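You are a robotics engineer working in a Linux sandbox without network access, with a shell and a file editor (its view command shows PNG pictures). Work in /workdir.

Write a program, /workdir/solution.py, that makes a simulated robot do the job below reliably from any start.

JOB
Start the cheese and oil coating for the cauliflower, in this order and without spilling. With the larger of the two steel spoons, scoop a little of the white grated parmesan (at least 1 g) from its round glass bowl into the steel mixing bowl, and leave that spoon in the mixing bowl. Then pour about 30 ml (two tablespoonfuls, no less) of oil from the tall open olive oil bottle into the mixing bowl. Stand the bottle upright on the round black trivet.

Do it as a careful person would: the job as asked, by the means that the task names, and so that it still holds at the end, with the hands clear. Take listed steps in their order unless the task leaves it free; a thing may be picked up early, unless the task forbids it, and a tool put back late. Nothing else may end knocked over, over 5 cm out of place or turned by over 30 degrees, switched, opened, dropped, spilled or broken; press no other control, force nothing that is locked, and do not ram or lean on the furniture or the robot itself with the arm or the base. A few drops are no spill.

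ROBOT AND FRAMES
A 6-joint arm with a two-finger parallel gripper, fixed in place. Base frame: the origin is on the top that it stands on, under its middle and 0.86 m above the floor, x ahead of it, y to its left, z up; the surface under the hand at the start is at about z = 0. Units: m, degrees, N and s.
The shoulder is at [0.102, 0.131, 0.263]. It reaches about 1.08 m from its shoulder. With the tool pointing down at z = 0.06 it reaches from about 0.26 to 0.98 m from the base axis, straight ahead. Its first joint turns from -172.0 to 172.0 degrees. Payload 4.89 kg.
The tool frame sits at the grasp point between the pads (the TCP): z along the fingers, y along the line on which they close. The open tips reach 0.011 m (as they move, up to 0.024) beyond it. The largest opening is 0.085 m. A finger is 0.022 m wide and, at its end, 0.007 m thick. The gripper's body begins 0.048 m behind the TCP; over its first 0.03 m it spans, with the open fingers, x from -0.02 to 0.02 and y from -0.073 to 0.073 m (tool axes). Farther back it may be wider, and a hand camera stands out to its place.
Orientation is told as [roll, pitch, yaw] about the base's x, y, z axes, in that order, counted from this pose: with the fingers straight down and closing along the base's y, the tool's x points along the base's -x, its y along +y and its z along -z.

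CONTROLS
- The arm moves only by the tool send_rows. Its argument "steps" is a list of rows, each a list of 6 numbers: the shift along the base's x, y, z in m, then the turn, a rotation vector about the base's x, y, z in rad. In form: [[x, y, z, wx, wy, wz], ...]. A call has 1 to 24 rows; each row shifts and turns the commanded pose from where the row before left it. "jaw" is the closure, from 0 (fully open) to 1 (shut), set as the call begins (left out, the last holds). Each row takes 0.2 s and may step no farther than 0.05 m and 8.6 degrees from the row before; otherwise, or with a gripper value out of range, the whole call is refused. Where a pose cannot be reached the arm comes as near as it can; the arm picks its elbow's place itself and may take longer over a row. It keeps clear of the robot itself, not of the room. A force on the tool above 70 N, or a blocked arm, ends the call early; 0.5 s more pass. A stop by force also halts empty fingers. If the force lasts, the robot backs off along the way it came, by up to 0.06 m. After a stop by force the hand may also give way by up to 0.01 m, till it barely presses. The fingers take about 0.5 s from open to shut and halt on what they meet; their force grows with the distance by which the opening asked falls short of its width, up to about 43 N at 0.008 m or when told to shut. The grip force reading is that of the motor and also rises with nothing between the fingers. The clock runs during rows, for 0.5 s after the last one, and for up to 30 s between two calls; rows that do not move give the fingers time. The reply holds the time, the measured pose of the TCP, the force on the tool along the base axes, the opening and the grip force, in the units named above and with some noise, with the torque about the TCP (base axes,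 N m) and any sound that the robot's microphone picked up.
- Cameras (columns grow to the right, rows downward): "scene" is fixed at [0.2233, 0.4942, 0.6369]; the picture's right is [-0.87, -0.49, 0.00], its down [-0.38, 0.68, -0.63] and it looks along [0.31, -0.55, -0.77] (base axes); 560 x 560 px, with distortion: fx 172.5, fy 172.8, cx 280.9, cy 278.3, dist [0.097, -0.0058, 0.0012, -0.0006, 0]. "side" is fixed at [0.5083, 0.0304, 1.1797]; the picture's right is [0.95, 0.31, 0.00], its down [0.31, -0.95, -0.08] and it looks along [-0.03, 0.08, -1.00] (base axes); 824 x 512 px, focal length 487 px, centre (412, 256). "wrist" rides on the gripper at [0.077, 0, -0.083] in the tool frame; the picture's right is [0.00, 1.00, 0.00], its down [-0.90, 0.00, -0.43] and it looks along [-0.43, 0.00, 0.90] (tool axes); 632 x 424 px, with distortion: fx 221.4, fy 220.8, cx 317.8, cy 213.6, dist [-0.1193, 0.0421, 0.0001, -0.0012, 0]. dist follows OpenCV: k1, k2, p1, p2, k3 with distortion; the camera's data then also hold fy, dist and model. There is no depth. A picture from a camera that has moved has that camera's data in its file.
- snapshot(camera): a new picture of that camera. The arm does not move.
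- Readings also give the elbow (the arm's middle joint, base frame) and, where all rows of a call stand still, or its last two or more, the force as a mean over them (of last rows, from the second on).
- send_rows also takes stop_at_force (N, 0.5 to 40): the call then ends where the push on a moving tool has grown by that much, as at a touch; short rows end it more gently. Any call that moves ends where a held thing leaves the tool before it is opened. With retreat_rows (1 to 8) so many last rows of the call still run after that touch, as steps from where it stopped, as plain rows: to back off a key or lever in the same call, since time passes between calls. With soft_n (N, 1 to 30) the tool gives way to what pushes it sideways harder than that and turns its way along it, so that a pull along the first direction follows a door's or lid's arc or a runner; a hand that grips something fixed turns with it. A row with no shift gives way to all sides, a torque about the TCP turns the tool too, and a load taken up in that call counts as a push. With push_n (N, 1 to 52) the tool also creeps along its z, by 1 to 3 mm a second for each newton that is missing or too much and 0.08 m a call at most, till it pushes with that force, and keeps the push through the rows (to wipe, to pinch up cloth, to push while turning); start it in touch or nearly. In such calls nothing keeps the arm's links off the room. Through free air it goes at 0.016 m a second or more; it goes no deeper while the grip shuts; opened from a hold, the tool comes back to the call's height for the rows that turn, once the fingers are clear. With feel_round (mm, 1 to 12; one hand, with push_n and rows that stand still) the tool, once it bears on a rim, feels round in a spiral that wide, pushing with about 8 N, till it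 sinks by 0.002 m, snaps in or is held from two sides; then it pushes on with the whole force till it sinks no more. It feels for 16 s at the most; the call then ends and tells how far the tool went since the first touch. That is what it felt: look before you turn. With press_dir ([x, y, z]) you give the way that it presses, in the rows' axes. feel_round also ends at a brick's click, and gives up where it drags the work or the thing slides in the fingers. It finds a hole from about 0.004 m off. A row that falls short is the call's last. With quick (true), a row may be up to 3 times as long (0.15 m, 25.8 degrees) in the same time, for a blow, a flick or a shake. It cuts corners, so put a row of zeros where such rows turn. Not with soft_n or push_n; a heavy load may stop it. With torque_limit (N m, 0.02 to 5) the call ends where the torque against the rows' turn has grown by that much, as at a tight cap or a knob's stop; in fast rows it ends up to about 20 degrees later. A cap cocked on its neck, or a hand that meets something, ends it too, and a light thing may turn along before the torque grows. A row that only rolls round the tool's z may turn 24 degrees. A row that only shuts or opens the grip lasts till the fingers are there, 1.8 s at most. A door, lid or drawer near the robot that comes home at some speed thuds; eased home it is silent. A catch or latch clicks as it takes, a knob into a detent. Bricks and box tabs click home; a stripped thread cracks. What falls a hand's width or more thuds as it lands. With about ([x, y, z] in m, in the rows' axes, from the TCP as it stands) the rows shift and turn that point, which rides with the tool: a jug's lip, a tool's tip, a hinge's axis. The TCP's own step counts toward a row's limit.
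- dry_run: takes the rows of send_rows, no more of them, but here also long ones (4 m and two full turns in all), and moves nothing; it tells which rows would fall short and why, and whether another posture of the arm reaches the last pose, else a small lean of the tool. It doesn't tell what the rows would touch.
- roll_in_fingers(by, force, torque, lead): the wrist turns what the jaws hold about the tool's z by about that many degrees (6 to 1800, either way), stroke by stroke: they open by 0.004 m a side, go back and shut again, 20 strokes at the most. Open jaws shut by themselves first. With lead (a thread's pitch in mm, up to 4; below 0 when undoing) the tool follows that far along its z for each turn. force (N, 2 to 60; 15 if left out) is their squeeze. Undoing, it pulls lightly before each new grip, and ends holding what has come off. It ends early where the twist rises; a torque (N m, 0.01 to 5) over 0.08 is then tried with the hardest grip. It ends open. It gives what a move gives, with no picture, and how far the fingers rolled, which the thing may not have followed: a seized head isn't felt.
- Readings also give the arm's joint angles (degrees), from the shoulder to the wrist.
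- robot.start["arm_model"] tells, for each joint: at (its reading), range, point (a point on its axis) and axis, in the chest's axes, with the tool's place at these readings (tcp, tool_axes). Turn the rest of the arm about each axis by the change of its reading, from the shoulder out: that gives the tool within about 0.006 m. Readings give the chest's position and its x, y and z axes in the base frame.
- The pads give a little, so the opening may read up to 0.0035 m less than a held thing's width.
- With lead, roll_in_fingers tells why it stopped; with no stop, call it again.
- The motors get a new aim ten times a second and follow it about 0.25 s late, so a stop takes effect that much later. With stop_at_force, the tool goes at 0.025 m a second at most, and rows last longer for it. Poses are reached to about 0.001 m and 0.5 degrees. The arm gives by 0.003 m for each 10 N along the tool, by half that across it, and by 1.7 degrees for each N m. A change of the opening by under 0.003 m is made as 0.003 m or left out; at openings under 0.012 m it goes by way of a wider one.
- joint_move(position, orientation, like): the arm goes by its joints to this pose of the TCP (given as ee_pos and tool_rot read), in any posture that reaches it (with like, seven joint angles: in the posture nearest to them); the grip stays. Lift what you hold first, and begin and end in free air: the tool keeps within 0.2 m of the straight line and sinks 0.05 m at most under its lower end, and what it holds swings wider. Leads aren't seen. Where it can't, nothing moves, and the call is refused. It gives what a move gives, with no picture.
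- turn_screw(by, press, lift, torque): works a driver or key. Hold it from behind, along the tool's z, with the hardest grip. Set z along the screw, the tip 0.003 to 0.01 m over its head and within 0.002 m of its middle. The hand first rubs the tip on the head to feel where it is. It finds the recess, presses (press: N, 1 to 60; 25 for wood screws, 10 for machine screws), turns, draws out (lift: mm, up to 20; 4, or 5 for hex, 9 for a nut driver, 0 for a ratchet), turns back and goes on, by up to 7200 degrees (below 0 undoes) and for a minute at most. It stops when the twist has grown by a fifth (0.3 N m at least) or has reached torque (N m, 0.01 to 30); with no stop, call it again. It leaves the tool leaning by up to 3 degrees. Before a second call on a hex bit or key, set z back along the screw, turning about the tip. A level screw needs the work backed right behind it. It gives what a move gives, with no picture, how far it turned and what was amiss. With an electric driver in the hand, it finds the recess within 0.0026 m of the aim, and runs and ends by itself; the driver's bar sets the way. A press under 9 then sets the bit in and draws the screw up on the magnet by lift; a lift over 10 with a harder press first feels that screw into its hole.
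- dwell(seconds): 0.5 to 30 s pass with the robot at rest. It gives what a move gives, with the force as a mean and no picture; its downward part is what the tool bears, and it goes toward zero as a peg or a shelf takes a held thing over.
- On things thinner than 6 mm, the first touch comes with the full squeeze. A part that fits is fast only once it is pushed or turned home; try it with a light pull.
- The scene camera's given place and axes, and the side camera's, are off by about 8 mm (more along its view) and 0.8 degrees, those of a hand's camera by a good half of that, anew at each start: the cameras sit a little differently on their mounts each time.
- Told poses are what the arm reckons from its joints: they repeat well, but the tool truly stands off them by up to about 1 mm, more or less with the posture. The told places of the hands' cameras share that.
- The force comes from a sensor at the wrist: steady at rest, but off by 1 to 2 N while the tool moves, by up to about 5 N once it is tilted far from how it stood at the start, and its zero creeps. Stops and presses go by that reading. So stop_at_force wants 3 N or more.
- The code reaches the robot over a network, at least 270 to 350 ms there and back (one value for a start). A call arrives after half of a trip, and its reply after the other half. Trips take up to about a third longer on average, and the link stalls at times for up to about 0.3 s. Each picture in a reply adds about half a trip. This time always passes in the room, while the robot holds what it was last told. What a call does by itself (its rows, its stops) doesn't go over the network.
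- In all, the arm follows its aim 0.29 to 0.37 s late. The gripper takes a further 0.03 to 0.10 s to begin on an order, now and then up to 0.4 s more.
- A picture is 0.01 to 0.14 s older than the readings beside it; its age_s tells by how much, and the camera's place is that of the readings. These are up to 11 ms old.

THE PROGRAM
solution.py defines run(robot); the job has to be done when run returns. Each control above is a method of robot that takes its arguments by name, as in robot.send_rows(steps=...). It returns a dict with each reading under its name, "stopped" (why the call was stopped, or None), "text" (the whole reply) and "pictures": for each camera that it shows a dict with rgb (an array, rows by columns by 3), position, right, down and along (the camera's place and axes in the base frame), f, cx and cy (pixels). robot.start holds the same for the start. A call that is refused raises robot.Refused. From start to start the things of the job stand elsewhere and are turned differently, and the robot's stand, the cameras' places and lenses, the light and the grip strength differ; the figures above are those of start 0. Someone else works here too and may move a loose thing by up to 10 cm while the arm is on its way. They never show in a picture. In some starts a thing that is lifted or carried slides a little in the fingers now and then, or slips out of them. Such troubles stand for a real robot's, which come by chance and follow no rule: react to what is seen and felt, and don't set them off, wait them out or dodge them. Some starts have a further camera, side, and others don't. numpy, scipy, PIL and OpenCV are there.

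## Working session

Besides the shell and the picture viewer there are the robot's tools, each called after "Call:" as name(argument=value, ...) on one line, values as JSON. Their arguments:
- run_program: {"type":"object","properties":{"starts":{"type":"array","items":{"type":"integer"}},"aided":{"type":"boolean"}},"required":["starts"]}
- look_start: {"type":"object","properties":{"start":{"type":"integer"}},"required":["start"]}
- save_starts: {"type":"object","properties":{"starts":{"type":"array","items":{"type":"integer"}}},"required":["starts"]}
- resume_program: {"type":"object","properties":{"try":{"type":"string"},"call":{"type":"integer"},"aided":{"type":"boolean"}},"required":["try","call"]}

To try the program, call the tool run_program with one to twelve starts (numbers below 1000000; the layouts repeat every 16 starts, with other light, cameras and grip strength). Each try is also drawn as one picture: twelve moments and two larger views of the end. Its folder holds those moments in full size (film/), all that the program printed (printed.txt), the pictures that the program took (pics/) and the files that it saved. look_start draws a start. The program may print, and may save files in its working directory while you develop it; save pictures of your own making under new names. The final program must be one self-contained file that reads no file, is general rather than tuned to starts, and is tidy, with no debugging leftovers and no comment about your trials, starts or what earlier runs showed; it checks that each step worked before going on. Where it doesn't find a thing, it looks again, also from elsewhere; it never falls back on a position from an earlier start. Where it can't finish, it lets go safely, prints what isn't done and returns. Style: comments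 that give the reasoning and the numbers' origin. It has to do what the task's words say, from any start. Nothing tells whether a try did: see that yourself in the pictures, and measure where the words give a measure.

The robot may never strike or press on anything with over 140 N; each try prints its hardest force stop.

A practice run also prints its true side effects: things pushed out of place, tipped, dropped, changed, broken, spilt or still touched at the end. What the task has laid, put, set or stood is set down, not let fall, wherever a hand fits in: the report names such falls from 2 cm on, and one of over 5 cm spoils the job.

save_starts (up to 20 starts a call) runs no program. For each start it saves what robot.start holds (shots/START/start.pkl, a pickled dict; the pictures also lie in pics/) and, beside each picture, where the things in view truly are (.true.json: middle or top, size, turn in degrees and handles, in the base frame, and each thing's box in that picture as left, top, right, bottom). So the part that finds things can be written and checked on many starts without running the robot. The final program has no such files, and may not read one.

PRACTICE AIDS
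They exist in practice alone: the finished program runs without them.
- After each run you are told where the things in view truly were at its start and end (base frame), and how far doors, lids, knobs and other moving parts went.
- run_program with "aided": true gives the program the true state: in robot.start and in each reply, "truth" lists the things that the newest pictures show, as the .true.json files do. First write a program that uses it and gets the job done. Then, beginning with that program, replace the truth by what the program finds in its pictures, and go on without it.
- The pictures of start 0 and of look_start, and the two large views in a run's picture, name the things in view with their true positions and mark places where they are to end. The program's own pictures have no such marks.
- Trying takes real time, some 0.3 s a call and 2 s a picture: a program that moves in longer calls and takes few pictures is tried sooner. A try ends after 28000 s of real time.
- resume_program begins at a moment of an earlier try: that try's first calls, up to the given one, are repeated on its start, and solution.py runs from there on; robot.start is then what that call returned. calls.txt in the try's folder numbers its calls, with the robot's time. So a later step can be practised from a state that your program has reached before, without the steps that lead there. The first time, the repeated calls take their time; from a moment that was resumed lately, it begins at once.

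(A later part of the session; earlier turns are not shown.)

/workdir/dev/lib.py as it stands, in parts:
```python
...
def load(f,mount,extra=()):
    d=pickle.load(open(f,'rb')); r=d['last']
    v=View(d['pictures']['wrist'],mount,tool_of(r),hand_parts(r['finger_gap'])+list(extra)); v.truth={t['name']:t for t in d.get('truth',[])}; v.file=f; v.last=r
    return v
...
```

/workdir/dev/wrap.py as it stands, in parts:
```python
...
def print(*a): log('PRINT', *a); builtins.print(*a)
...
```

View /workdir/start0/pics/000_side.png

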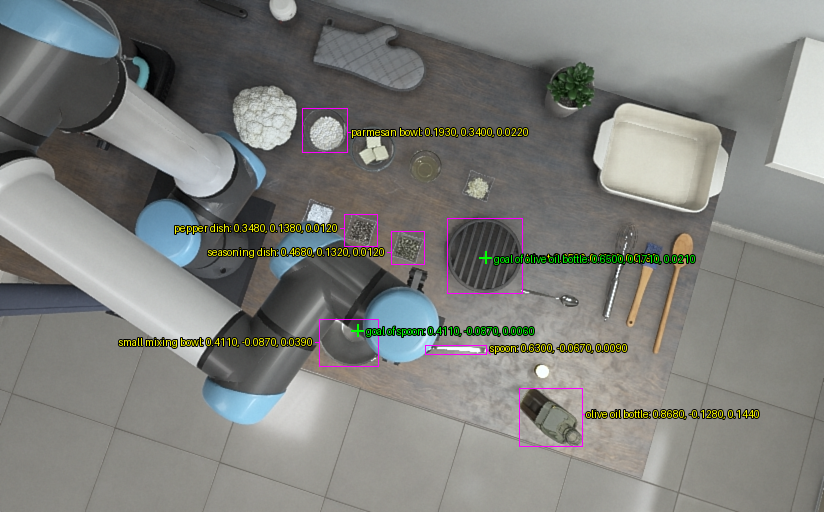

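```bash
cd /workdir; ls runs/014_start131 | head -60; cat runs/014_start131/log.txt | cut -c1-220
```

```text
calls.txt
film
film.png
log.txt
pics
printed.txt
solution.py
v000_start.pkl
v002_survey-_run_code.pkl
v004_survey-_run_code.pkl
v006_survey-_run_code.pkl
v008_survey-_run_code.pkl
v010_survey-_run_code.pkl
v012_survey-_run_code.pkl
v014_survey-_run_code.pkl
v016_survey-_run_code.pkl
v020_locate-pick_spoon.pkl
v022_pick_spoon-add_cheese.pkl
v027_gauge_spoon-pick_spoon.pkl
v030_locate-scoop.pkl
v031_gauge_spoon-scoop.pkl
v036_gauge_spoon-scoop.pkl
v039_locate-leave_in_bowl.pkl
v040_gauge_spoon-leave_in_bowl.pkl
v042_leave_in_bowl-add_cheese.pkl
v044_gauge_spoon-leave_in_bowl.pkl
v046_gauge_spoon-leave_in_bowl.pkl
v048_leave_in_bowl-add_cheese.pkl
v052_locate-leave_in_bowl.pkl
v057_find_oil-add_oil.pkl
v059_find_oil-add_oil.pkl
v061_find_oil-add_oil.pkl
v063_take_bottle-add_oil.pkl
v066_gauge_bottle-take_bottle.pkl
v068_gauge_bottle-take_bottle.pkl
v070_gauge_bottle-take_bottle.pkl
v073_locate-pour.pkl
v076_gauge_bottle-gauge.pkl
v078_pour-add_oil.pkl
v086_gauge_bottle-gauge.pkl
v088_locate-set_on_trivet.pkl
v089_gauge_bottle-set_on_trivet.pkl
v095_set_on_trivet-add_oil.pkl
v097_locate-set_on_trivet.pkl
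#1 survey send_5 t=1.8 real=2 p=[0.4894, 0.0864, 0.46] q=[-6, -10, 0, 97, 87, 90, -6] F=[0.2, 0.4, -0.5] gap=0.0853  
#2 snap ['survey', '_run_code']
#3 travel send_23 t=7.8 real=10 p=[0.252, 0.5663, 0.4602] q=[62, 13, 0, 73, 87, 100, -93] F=[-0.7, 0.1, 0.3] gap=0.0853  
#4 snap ['survey', '_run_code']
#5 travel send_8 t=10.9 real=16 p=[0.4461, 0.4304, 0.4601] q=[38, 10, 0, 77, 88, 99, -95] F=[-1.0, 0.5, -0.1] gap=0.0853  
#6 snap ['survey', '_run_code']
#7 travel send_8 t=13.9 real=21 p=[0.5744, 0.2321, 0.4603] q=[14, 8, 0, 80, 89, 99, -97] F=[-0.6, 0.3, -0.1] gap=0.0853  
#8 snap ['survey', '_run_code']
#9 travel send_8 t=16.9 real=26 p=[0.6198, -0.0009, 0.4603] q=[-9, 7, 0, 81, 90, 99, -99] F=[-0.4, 0.7, 0.0] gap=0.0853  
#10 snap ['survey', '_run_code']
#11 travel send_8 t=19.9 real=31 p=[0.5748, -0.2324, 0.46] q=[-33, 7, 0, 80, 90, 99, -101] F=[-0.5, 0.3, -0.2] gap=0.0853  
#12 snap ['survey', '_run_code']
#13 travel send_8 t=23.2 real=36 p=[0.4457, -0.4316, 0.4595] q=[-57, 9, 0, 78, 90, 99, -103] F=[-0.1, 0.5, 0.0] gap=0.0853  
#14 snap ['survey', '_run_code']
#15 travel send_8 t=26.2 real=40 p=[0.252, -0.5672, 0.4597] q=[-80, 12, 0, 75, 90, 99, -104] F=[-0.3, 0.7, -0.5] gap=0.0853  
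#16 snap ['survey', '_run_code']
    calibrate 1348
    find mixing bowl 0.56 [ 0.6569 -0.0255  0.    ] err=[-1.1  1.5  0. ] yaw 0.0/-74.0 pitch,roll 0.0,0.0/0 cpu 0.8
    find parmesan 0.39 [0.4942 0.3905 0.    ] err=[1.2 0.5 0. ] yaw 0.0/0.0 pitch,roll 0.0,0.0/0 cpu 1.3
    find trivet 0.55 [0.9195 0.212  0.    ] err=[3.5 1.  0. ] yaw 0.0/-99.0 pitch,roll 0.0,0.0/0 cpu 0.7
    find bottle 0.91 [1.0521 0.0308 0.    ] err=[-7.9 -1.2  0. ] yaw 23.9/116.0 pitch,roll 0.0,0.0/0 cpu 6.4
    find_cauliflower 0.83 [0.3542 0.368  0.    ] err=[ 9.2 -8.   0.5] yaw 0.0/0.0 pitch,roll 0.0,0.0/0 cpu 0.2
    lying_spoons 0.60 [ 0.9102 -0.0667  0.    ] err=[2.2 0.3 0. ] yaw -123.5/-124.0 pitch,roll 0.0,0.0/0 cpu 9.4
    lying_spoons 0.48 [0.1213 0.6342 0.    ] err=[-786.7  701.2    0. ] yaw -11.2/-124.0 pitch,roll 0.0,0.0/0 cpu 9.4
    lying_spoons 0.37 [-0.2291  0.5357  0.    ] err=[-1137.1   602.7     0. ] yaw -76.1/-124.0 pitch,roll 0.0,0.0/0 cpu 9.4
#17 grip send_2 t=52.6 real=104 p=[0.2523, -0.5669, 0.4597] q=[-80, 12, 0, 75, 90, 99, -104] F=[-0.31, 0.69, -0.23] gap=0.0317  
#18 travel send_14 t=57.0 real=110 p=[0.7029, -0.426, 0.3024] q=[-39, 40, 0, 56, 97, 102, -94] F=[-0.6, 0.0, 0.0] gap=0.0317  
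#19 travel send_14 t=60.8 real=117 p=[0.9193, -0.0146, 0.1116] q=[-5, 64, 0, 40, 103, 105, -85] F=[-0.8, 0.1, 0.2] gap=0.0317  
#20 snap ['locate', 'pick_spoon']
    find spoon 0.80 [ 0.9083 -0.0673  0.    ] err=[ 0.3 -0.3  0. ] yaw -122.6/-124.0 pitch,roll 0.0,0.0/0 cpu 1.6
    calibrate 1424
    choose 0 room 0.055
#21 travel send_6 t=71.0 real=145 p=[0.9153, -0.0565, 0.1113] q=[-11, 62, 0, 42, 103, 93, -69] F=[-0.1, 0.5, -0.3] gap=0.0317  
#22 snap ['pick_spoon', 'add_cheese']
    fit_spoon 0.33 [ 0.9115 -0.0612  0.    ] err=[3.5 5.8 0. ] yaw -124.1/-124.0 pitch,roll 0.0,0.0/0 cpu 0.1
#23 pick_spoon send_6 t=73.7 real=152 p=[0.9189, -0.05, 0.0431] q=[-11, 67, 0, 43, 109, 93, -67] F=[0.0, 0.5, 0.1] gap=0.0317  
#24 pick_spoon send_6 t=75.8 real=156 p=[0.9189, -0.0503, 0.0265] q=[-11, 68, 0, 43, 110, 93, -67] F=[-0.2, 0.0, -0.1] gap=0.0317  
#25 grip send_2 t=77.4 real=159 p=[0.9189, -0.0503, 0.0266] q=[-11, 68, 0, 43, 110, 93, -67] F=[-0.02, 0.15, 0.03] gap=0.0094  
#26 pick_spoon send_9 t=80.2 real=167 p=[0.9185, -0.0501, 0.126] q=[-11, 62, 0, 40, 101, 93, -67] F=[-0.7, 0.5, -0.7] gap=0.0094  
#27 snap ['gauge_spoon', 'pick_spoon']
    fit_spoon 0.33 [ 0.908  -0.067   0.0939] err=[ 1.2  0.2 -5.1] yaw -122.7/-124.0 pitch,roll -1.7,-0.1/1 cpu 0.1
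    cheese_on 0.2488611
    choose 270 room 0.023
#28 travel send_14 t=84.8 real=179 p=[0.8179, 0.2749, 0.1451] q=[11, 51, 0, 58, 109, 93, -75] F=[0.3, 0.1, -0.4] gap=0.0094  
#29 travel send_14 t=88.5 real=188 p=[0.5785, 0.5153, 0.1587] q=[34, 40, 0, 77, 117, 92, -83] F=[0.0, 0.4, -0.1] gap=0.0094  
#30 snap ['locate', 'scoop']
    find parmesan 0.31 [0.493  0.3914 0.    ] err=[-0.   1.4  0. ] yaw 0.0/0.0 pitch,roll 0.0,0.0/0 cpu 0.1
#31 snap ['gauge_spoon', 'scoop']
    fit_spoon 0.31 [0.5874 0.4982 0.1284] err=[-0.9  0.7 -1.7] yaw -60.4/-61.0 pitch,roll -3.6,-0.0/4 cpu 0.1
    cheese_on 0.17563547
    choose 270 room 0.020
#32 travel send_7 t=92.4 real=199 p=[0.4939, 0.4902, 0.1576] q=[29, 27, 0, 106, 145, 71, -57] F=[1.2, 1.4, -0.4] gap=0.0094  
#33 scoop send_9 t=95.1 real=206 p=[0.4937, 0.4553, 0.1335] q=[14, 37, 0, 122, 181, 36, -63] F=[1.8, 1.6, 0.3] gap=0.0094  
#34 scoop send_16 t=99.2 real=236 p=[0.4937, 0.4551, 0.0851] q=[25, 33, 0, 114, 159, 67, -61] F=[1.1, 0.8, -0.4] gap=0.0094  
#35 scoop send_16 t=103.4 real=255 p=[0.4936, 0.4739, 0.1204] q=[34, 32, 0, 99, 132, 88, -53] F=[-0.1, 0.4, -0.5] gap=0.0094  
#36 snap ['gauge_spoon', 'scoop']
    fit_spoon 0.25 [0.4943 0.4503 0.0916] err=[ 1.4 -3.9 -0.5] yaw -91.5/-90.0 pitch,roll -11.2,-0.1/7 cpu 0.2
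    cheese_on 0.44524455
    choose 60 room 0.219
#37 travel send_13 t=107.9 real=268 p=[0.5756, 0.1888, 0.1823] q=[8, 16, 0, 113, 134, 94, 0] F=[-0.1, 0.6, -0.2] gap=0.0094  
#38 travel send_13 t=111.4 real=279 p=[0.5017, -0.0564, 0.2158] q=[-18, 0, 0, 129, 137, 101, 55] F=[-0.7, 0.4, -0.3] gap=0.0094  
#39 snap ['locate', 'leave_in_bowl']
    find mixing bowl 0.47 [ 0.6592 -0.0228  0.    ] err=[1.2 4.2 0. ] yaw 0.0/-74.0 pitch,roll 0.0,0.0/0 cpu 0.1
#40 snap ['gauge_spoon', 'leave_in_bowl']
    fit_spoon 0.22 [ 0.4951 -0.0367  0.1838] err=[-3.   7.4  2.8] yaw 105.5/106.0 pitch,roll 0.3,-0.1/23 cpu 0.1
    cheese_on 0.42853454
    choose 60 room 0.220
#41 travel send_9 t=115.4 real=292 p=[0.6145, -0.102, 0.1455] q=[-18, 24, 0, 107, 129, 102, 101] F=[-0.7, 0.3, -0.5] gap=0.0094  
#42 snap ['leave_in_bowl', 'add_cheese']
#43 leave_in_bowl send_18 t=120.4 real=311 p=[0.6419, -0.0544, 0.1716] q=[1, 55, 0, 66, 44, 147, 169] F=[-2.4, -1.2, -1.4] gap=0.0094  
#44 snap ['gauge_spoon', 'leave_in_bowl']
    fit_spoon 0.28 [ 0.6269 -0.0787  0.1486] err=[ 0.4 -0.  -2.1] yaw 58.5/-137.0 pitch,roll 81.6,-1.4/92 cpu 0.1
    cheese_on 0.103402846
#45 leave_in_bowl send_6 t=123.2 real=319 p=[0.6422, -0.0546, 0.1716] q=[1, 55, 0, 66, 44, 147, 169] F=[-2.7, -0.5, -0.8] gap=0.0094  
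#46 snap ['gauge_spoon', 'leave_in_bowl']
    fit_spoon 0.34 [ 0.6241 -0.0843  0.1516] err=[-3.4 -5.5  0.5] yaw 62.2/-137.0 pitch,roll 84.0,2.3/92 cpu 0.1
    cheese_on 0.089012966
#47 leave_in_bowl send_14 t=127.5 real=329 p=[0.6375, -0.0613, 0.1115] q=[-3, 41, 0, 90, 104, 132, 128] F=[-1.9, -1.0, 0.8] gap=0.0094  
#48 snap ['leave_in_bowl', 'add_cheese']
#49 grip send_2 t=129.4 real=336 p=[0.6375, -0.0612, 0.1115] q=[-3, 41, 0, 90, 104, 132, 128] F=[-1.75, -0.62, -0.11] gap=0.0317  
#50 leave_in_bowl send_7 t=131.8 real=341 p=[0.6595, -0.0215, 0.1704] q=[0, 40, 0, 82, 92, 130, 132] F=[-1.6, -0.1, -0.6] gap=0.0317  
#51 travel send_11 t=135.3 real=349 p=[0.6454, -0.0388, 0.1965] q=[-17, 20, 0, 104, 124, 89, 82] F=[0.4, 1.0, 0.0] gap=0.0317  
#52 snap ['locate', 'leave_in_bowl']
    find mixing bowl 0.55 [ 0.6579 -0.0281  0.    ] err=[-0.1 -1.1  0. ] yaw 0.0/-74.0 pitch,roll 0.0,0.0/0 cpu 0.1
#53 grip send_2 t=137.5 real=353 p=[0.645, -0.0383, 0.1963] q=[-16, 20, 0, 104, 124, 90, 83] F=[-0.06, 0.53, 0.16] gap=0.085  
#54 travel send_16 t=141.6 real=361 p=[0.5492, 0.0172, 0.4511] q=[-13, -2, 0, 92, 89, 89, -15] F=[-0.1, 0.6, 0.0] gap=0.085  
#55 change_posture joint t=145.8 real=367 p=[0.6191, 0.0196, 0.4703] q=[-21, -6, 0, 102, -16, -67, -8] F=[-1.2, 1.4, 2.3] gap=0.085  
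#56 travel send_10 t=148.8 real=371 p=[0.8543, -0.092, 0.3249] q=[-31, 46, 0, 51, -36, -36, -38] F=[-0.1, 1.7, 2.0] gap=0.085  
#57 snap ['find_oil', 'add_oil']
#58 travel send_18 t=153.8 real=381 p=[0.8684, 0.1744, 0.3243] q=[15, 59, 0, 27, -41, -137, 29] F=[-2.5, 0.8, 1.8] gap=0.085  
#59 snap ['find_oil', 'add_oil']
#60 travel send_8 t=156.9 real=389 p=[0.8187, 0.0237, 0.3245] q=[-12, 27, 0, 81, -6, -76, -6] F=[-1.0, 1.1, 1.9] gap=0.085  
#61 snap ['find_oil', 'add_oil']
    find_bottle 0.93 [1.0609 0.0318 0.    ] err=[ 0.9 -0.2  0. ] yaw 26.5/116.0 pitch,roll 0.0,0.0/0 cpu 2.2
    oil_level (np.float64(0.13650000000000134), np.float32(0.3839455))
    choose (0, 0, 0, 10) room 0.040
#62 travel send_8 t=162.4 real=401 p=[0.9864, -0.0059, 0.1498] q=[-19, 63, 0, 51, 10, -44, -10] F=[-0.2, 1.3, 2.8] gap=0.085  
#63 snap ['take_bottle', 'add_oil']
    fit_bottle 0.49 [1.0595 0.0319 0.    ] err=[-0.5 -0.1  0. ] yaw 27.4/116.0 pitch,roll 0.0,0.0/0 cpu 0.1
#64 take_bottle send_10 t=166.0 real=410 p=[1.0587, 0.0318, 0.1201] q=[-15, 80, 0, 20, -2, -47, -9] F=[-0.8, 1.2, 2.2] gap=0.085  
#65 grip send_2 t=167.8 real=413 p=[1.0586, 0.0313, 0.1205] q=[-15, 80, 0, 21, -2, -47, -9] F=[-1.18, 1.01, 2.59] gap=0.0616  
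#66 snap ['gauge_bottle', 'take_bottle']
    fit_bottle 0.42 [ 1.0549  0.03   -0.0002] err=[-2.3 -1.  -0.2] yaw 27.6/116.0 pitch,roll 1.2,0.2/0 cpu 0.1
#67 take_bottle send_6 t=170.6 real=422 p=[1.0596, 0.0318, 0.1399] q=[-15, 79, 0, 19, -4, -47, -9] F=[-0.2, 2.1, -4.2] gap=0.0616  
#68 snap ['gauge_bottle', 'take_bottle']
    fit_bottle 0.42 [1.0586 0.0327 0.0184] err=[-1.6 -0.4 -0.6] yaw 27.6/116.0 pitch,roll 0.3,0.2/0 cpu 0.1
#69 take_bottle send_8 t=173.8 real=433 p=[1.033, 0.0177, 0.23] q=[-17, 67, 0, 31, -5, -46, -9] F=[-0.4, 1.7, -4.7] gap=0.0616  
#70 snap ['gauge_bottle', 'take_bottle']
    fit_bottle 0.42 [1.0306 0.0173 0.1081] err=[-2.7 -1.3 -0.9] yaw 27.6/116.0 pitch,roll 0.7,0.2/0 cpu 0.1
    choose (np.float64(-2.6878629486528287), 1) room 0.028
#71 travel send_14 t=178.4 real=446 p=[0.7677, 0.2157, 0.3059] q=[0, 23, 0, 97, 20, -69, -4] F=[-0.1, 1.4, -4.2] gap=0.0616  
#72 travel send_14 t=182.2 real=455 p=[0.4247, 0.2292, 0.2484] q=[12, -10, 0, 148, 38, -87, 0] F=[-0.7, 1.3, -4.2] gap=0.0612  
#73 snap ['locate', 'pour']
    find mixing bowl 0.48 [ 0.6563 -0.0222  0.    ] err=[-1.7  4.8  0. ] yaw 0.0/-74.0 pitch,roll 0.0,0.0/0 cpu 0.1
    choose (np.float64(-2.129327521746918), 1) room 0.028
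#74 travel send_14 t=186.7 real=466 p=[0.6565, -0.0237, 0.2567] q=[-24, 10, 0, 125, 35, -68, -4] F=[-2.0, 1.5, -3.9] gap=0.0612  
#75 bearing dwell t=188.5 real=470 p=[0.6564, -0.0234, 0.2568] q=[-24, 10, 0, 125, 35, -68, -4] F=[-1.68, 1.7, -4.0] gap=0.0612  
#76 snap ['gauge_bottle', 'gauge']
    fit_bottle 0.43 [ 0.6587 -0.024   0.126 ] err=[-0.7 -0.8 -1. ] yaw -2.0/87.0 pitch,roll -0.6,-0.1/0 cpu 0.1
    oil_level (np.float64(0.1365000000000009), np.float32(0.24015094))
#77 pour send_19 t=193.8 real=492 p=[0.6605, 0.1425, 0.1542] q=[-4, 30, 0, 128, 67, -77, 81] F=[-1.3, 1.3, -4.1] gap=0.0612  
#78 snap ['pour', 'add_oil']
#79 pour send_6 t=196.4 real=538 p=[0.6613, 0.1448, 0.1401] q=[-3, 33, 0, 128, 71, -78, 87] F=[-1.1, 1.1, -3.7] gap=0.0612  
#80 bearing dwell t=197.7 real=568 p=[0.6613, 0.1448, 0.1402] q=[-3, 33, 0, 128, 71, -78, 87] F=[-1.16, 1.2, -3.93] gap=0.0612  
#81 bearing dwell t=199.1 real=591 p=[0.6613, 0.1448, 0.1402] q=[-3, 33, 0, 128, 71, -78, 87] F=[-1.16, 1.19, -3.88] gap=0.0612  
#82 bearing dwell t=200.4 real=617 p=[0.6613, 0.1448, 0.1402] q=[-3, 33, 0, 128, 71, -78, 87] F=[-1.15, 1.15, -3.86] gap=0.0612  
#83 pour send_8 t=202.9 real=684 p=[0.6606, 0.1373, 0.1743] q=[-4, 26, 0, 128, 61, -77, 72] F=[-1.2, 1.7, -4.3] gap=0.0612  
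#84 pour send_17 t=207.2 real=700 p=[0.6551, -0.0223, 0.2658] q=[-24, 9, 0, 124, 33, -68, -3] F=[-1.4, 1.9, -4.0] gap=0.0612  
#85 bearing dwell t=209.0 real=707 p=[0.6551, -0.0221, 0.2657] q=[-23, 9, 0, 124, 33, -68, -3] F=[-1.59, 1.5, -3.96] gap=0.0612  
#86 snap ['gauge_bottle', 'gauge']
    fit_bottle 0.42 [ 0.6539 -0.022   0.1346] err=[-1.4 -0.4 -1.4] yaw -2.4/87.0 pitch,roll 0.7,0.1/1 cpu 0.1
    oil_level (np.float64(0.12105319959757466), np.float32(0.2082227))
PRINT 45.5 ml of oil poured 87.74230234664577 87.62955796789463 22 4.771777810195488
    choose 13.855816814670764 room 0.098
#87 travel send_22 t=215.2 real=728 p=[0.6879, 0.5114, 0.2483] q=[40, 45, 0, 71, 13, -130, 8] F=[-1.5, 1.3, -3.8] gap=0.0612  
#88 snap ['locate', 'set_on_trivet']
    find trivet 0.64 [0.9144 0.2093 0.    ] err=[-1.6 -1.7  0. ] yaw 0.0/-99.0 pitch,roll 0.0,0.0/0 cpu 0.0
#89 snap ['gauge_bottle', 'set_on_trivet']
    fit_bottle 0.51 [0.6826 0.5105 0.1186] err=[-1.9 -0.1 -0.5] yaw 0.0/89.0 pitch,roll 2.2,-0.2/0 cpu 0.1
    choose -26.23623480837297 room 0.142
#90 travel send_15 t=220.3 real=748 p=[0.9144, 0.209, 0.2281] q=[15, 56, 0, 54, 10, -131, 7] F=[-2.1, 1.2, -4.1] gap=0.0612  
#91 set_on_trivet send_7 t=222.6 real=756 p=[0.9146, 0.209, 0.1598] q=[15, 60, 0, 56, 16, -131, 6] F=[-2.5, 0.8, -3.6] gap=0.0612  
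#92 set_on_trivet send_11 t=225.2 real=763 p=[0.9142, 0.209, 0.1502] q=[15, 61, 0, 56, 17, -131, 7] F=[-2.4, 0.8, -0.6] gap=0.0612 stopped in row 8: the force on the tool changed by as much as was asked; the commanded po
#93 grip send_2 t=227.1 real=768 p=[0.9142, 0.209, 0.1501] q=[15, 61, 0, 56, 17, -131, 7] F=[-2.46, 0.75, 1.31] gap=0.085  
#94 set_on_trivet send_10 t=230.0 real=773 p=[0.8399, 0.2474, 0.1779] q=[20, 53, 0, 69, 21, -136, 7] F=[-2.8, 0.6, 2.3] gap=0.085  
#95 snap ['set_on_trivet', 'add_oil']
#96 travel send_7 t=232.8 real=781 p=[0.8067, 0.2631, 0.1058] q=[19, 61, 0, 49, -29, -123, 33] F=[-1.9, 0.7, 1.7] gap=0.085  
#97 snap ['locate', 'set_on_trivet']
    find trivet 0.41 [0.9076 0.2161 0.    ] err=[-8.4  5.1  0. ] yaw 0.0/-99.0 pitch,roll 0.0,0.0/0 cpu 0.0
mount [ 1.1159  0.1123 -5.2505]
```

```bash
cd /workdir/dev; cat e9.py | head -30; python3 -c "
import pickle,numpy as np
L=pickle.load(open('layouts.pkl','rb'))
print(list(L[0].keys()))
for k,l in enumerate(L): print(k,' '.join('%s(%.2f,%.2f)'%(n[:5],*l[n]['centre'][:2]) for n in ('parmesan bowl','cauliflower','small mixing bowl','trivet','spoon','olive oil bottle')), l['spoon']['yaw'], l['olive oil bottle']['yaw'])
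"; grep -n "oil_level" ../runs/014_start116/log.txt; grep -n "left the tool" ../runs/0*/log.txt | cut -c1-260
```

```text
def run(robot):
    a = Arm(robot); tr = robot.truth
    def snap(tag): robot.tag = '_' + tag; robot.snapshot(camera='wrist')
    def c(n): return flat(tr[n]['centre'])
    def posts(): return [(*c('olive oil bottle')[:2], 0.045, 0.29), (*c('small mixing bowl')[:2], 0.08, 0.08)]
    def ok(T, post=USUAL):
        q = joints_for(T, post)
        return q is not None and clearance(np.vstack([links(q)[1], carried(T, hand_balls(0.085))]), posts()) > 0.02
    def visit(cands, tag):
        for T in cands:
            if ok(T, a.posture):
                p = a.swing_to(T)
                if all(ok(x, a.posture) for x in p):
                    a.follow(p); snap(tag); return True
                U = shifted(a.aim, UP * max(0, 0.37 - a.aim[2, 3]))
                if ok(U, a.posture): a.follow([U])
                p = a.swing_to(T)
                if all(ok(x, a.posture) for x in p):
                    a.follow(p); snap(tag); return True
        log('no view', tag)
    a.follow([shifted(a.aim, UP * (0.45 - a.aim[2, 3]))])
    S = [(-70, 0.42, 0.56, 28), (-42, 0.48, 0.50, 38), (-14, 0.36, 0.58, 26), (14, 0.48, 0.50, 38), (42, 0.36, 0.54, 24), (70, 0.36, 0.52, 20)]
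    if a.joints[0] > -20: S = S[::-1]
    for az, r, z, sl in S:
        visit([viewpoint(r * heading(az) + z * UP, az, 0, sl)], 'survey')
    b = c('olive oil bottle'); rad = azimuth_of(b - SHOULDER)
    for d in (-40, 0, 40):
        visit([viewpoint(b + 0.1 * UP, rad + d * k, dist, sl) for k in (1, 0.75) for dist, sl in ((0.43, 40), (0.48, 46), (0.55, 52))], 'bottle')
    for n, dist in (('trivet', 0.35), ('spoon', 0.33), ('spoon', 0.24), ('small mixing bowl', 0.33), ('parmesan bowl', 0.26)):
        p = c(n); r = azimuth_of(p - SHOULDER) + (0 if dist != 0.24 else 70)
['spoon', 'parmesan bowl', 'small mixing bowl', 'olive oil bottle', 'trivet', 'seasoning dish', 'butter pat', 'butter bowl', 'cauliflower', 'teaspoon', 'garlic dish', 'lid', 'whisk', 'glass oil cup', 'pepper dish', 'salt dish', 'oven glove', 'dial', 'kitchen timer', 'pastry brush', 'wooden spoon']
0 parme(0.19,0.34) cauli(0.04,0.33) small(0.37,-0.12) trive(0.66,0.19) spoon(0.58,-0.07) olive(0.85,0.05) 131.0 -124.0
1 parme(0.19,0.34) cauli(0.04,0.33) small(0.38,-0.04) trive(0.66,0.19) spoon(0.68,-0.07) olive(0.85,0.03) -80.0 14.0
2 parme(0.19,0.34) cauli(0.04,0.33) small(0.38,-0.10) trive(0.66,0.19) spoon(0.60,-0.01) olive(0.84,0.03) -119.0 -105.0
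3 parme(0.66,-0.04) cauli(0.55,0.06) small(0.45,-0.49) trive(0.88,-0.47) spoon(0.70,-0.60) olive(0.79,-0.72) -97.0 108.0
4 parme(0.49,0.32) cauli(0.34,0.38) small(0.66,-0.05) trive(0.95,0.18) spoon(0.89,-0.06) olive(1.03,-0.06) 45.0 -114.0
5 parme(0.62,-0.00) cauli(0.51,0.09) small(0.47,-0.37) trive(0.85,-0.44) spoon(0.65,-0.49) olive(0.73,-0.73) -65.0 -122.0
6 parme(0.38,0.10) cauli(0.26,0.20) small(0.22,-0.29) trive(0.60,-0.33) spoon(0.45,-0.52) olive(0.64,-0.68) 20.0 61.0
7 parme(0.66,-0.04) cauli(0.55,0.06) small(0.51,-0.40) trive(0.88,-0.47) spoon(0.64,-0.53) olive(0.73,-0.79) -123.0 -28.0
8 parme(0.19,0.35) cauli(0.04,0.33) small(0.39,-0.10) trive(0.66,0.19) spoon(0.68,0.00) olive(0.85,0.19) -23.0 -104.0
9 parme(0.39,0.11) cauli(0.26,0.20) small(0.21,-0.31) trive(0.52,-0.36) spoon(0.36,-0.52) olive(0.75,-0.42) -136.0 -43.0
10 parme(0.69,-0.07) cauli(0.58,0.02) small(0.46,-0.52) trive(0.92,-0.51) spoon(0.69,-0.58) olive(0.72,-0.80) 139.0 115.0
11 parme(0.19,0.34) cauli(0.04,0.33) small(0.39,-0.05) trive(0.66,0.19) spoon(0.60,0.03) olive(0.86,0.04) 27.0 17.0
12 parme(0.19,0.34) cauli(0.04,0.33) small(0.41,-0.09) trive(0.65,0.17) spoon(0.63,-0.07) olive(0.87,-0.13) -167.0 -15.0
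13 parme(0.38,0.10) cauli(0.26,0.20) small(0.21,-0.30) trive(0.53,-0.33) spoon(0.38,-0.48) olive(0.66,-0.67) -54.0 -125.0
14 parme(0.62,-0.00) cauli(0.51,0.09) small(0.46,-0.37) trive(0.78,-0.43) spoon(0.54,-0.63) olive(0.78,-0.69) -9.0 121.0
15 parme(0.49,0.39) cauli(0.34,0.38) small(0.66,-0.03) trive(0.92,0.21) spoon(0.91,-0.07) olive(1.06,0.03) -124.0 116.0
94:    oil_level (np.float64(0.14180000000000148), np.float32(0.25026053))
../runs/010_start0/log.txt:5:rows 14 t 10.8 err [  -0.3067   -0.2207 -101.1292] [ 0.12 -0.08  0.17] q [-15.4  34.7   0.   91.2 112.7  97.  -27.8] F [-0.1, -1.6, -1.8] gap 0.0 34.5 stopped in row 8: the held thing left the tool; the commanded pose is now the me
../runs/010_start0/log.txt:18:stopped in row 8: the held thing left the tool; the commanded pose is now the measured one
../runs/010_start32/log.txt:12:rows 24 t 28.2 err [-4.1078  4.5515  6.3708] [-10.49  -8.96   0.18] q [ 29.7   8.8   0.  150.9 159.6  88.8  79.5] F [0.3, -0.5, 0.0] gap 0.0 32.8 stopped in row 18: the held thing left the tool; the commanded pose is now the meas
../runs/010_start32/log.txt:25:stopped in row 18: the held thing left the tool; the commanded pose is now the measured one
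../runs/011_start0/log.txt:36:rows 9 t 68.8 err [0.0832 0.1202 0.6817] [ 0.06 -0.29  0.2 ] q [-17.5  29.9   0.  100.9 125.8  92.8 -29.6] F [0.5, 0.1, 0.1] gap 0.0053 0.0 stopped in row 9: the held thing left the tool; the commanded pose is now the measured one
../runs/011_start0/log.txt:50:stopped in row 9: the held thing left the tool; the commanded pose is now the measured one
../runs/011_start64/log.txt:8:rows 9 t 15.0 err [-0.5067 -0.4207 58.4708] [ 10.95 -47.56   0.34] q [-26.6  20.8   0.  124.  172.1  69.2 -34.8] F [-0.8, 0.6, 0.3] gap 0.0 27.8 stopped in row 1: the held thing left the tool; the commanded pose is now the measure
../runs/011_start64/log.txt:21:stopped in row 1: the held thing left the tool; the commanded pose is now the measured one
../runs/011_start80/log.txt:21:rows 9 t 40.5 err [ -0.9318  -0.3634 -24.4183] [-5.12 20.88  0.03] q [-24.7  20.8   0.  120.8 159.7  76.6 -35.8] F [-0.1, 0.1, -1.4] gap 0.0052 0.1 stopped in row 6: the held thing left the tool; the commanded pose is now the mea
../runs/011_start80/log.txt:34:stopped in row 6: the held thing left the tool; the commanded pose is now the measured one
../runs/011_start80/log.txt:45:rows 6 t 59.7 err [-0.099   0.1775 -0.0973] [-0.05  0.3   0.1 ] q [-17.1  38.4   0.   98.9 129.8  93.6 -25.9] F [0.1, -0.1, -0.4] gap 0.0 19.1 stopped in row 6: the held thing left the tool; the commanded pose is now the measured
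../runs/011_start80/log.txt:58:stopped in row 6: the held thing left the tool; the commanded pose is now the measured one
```

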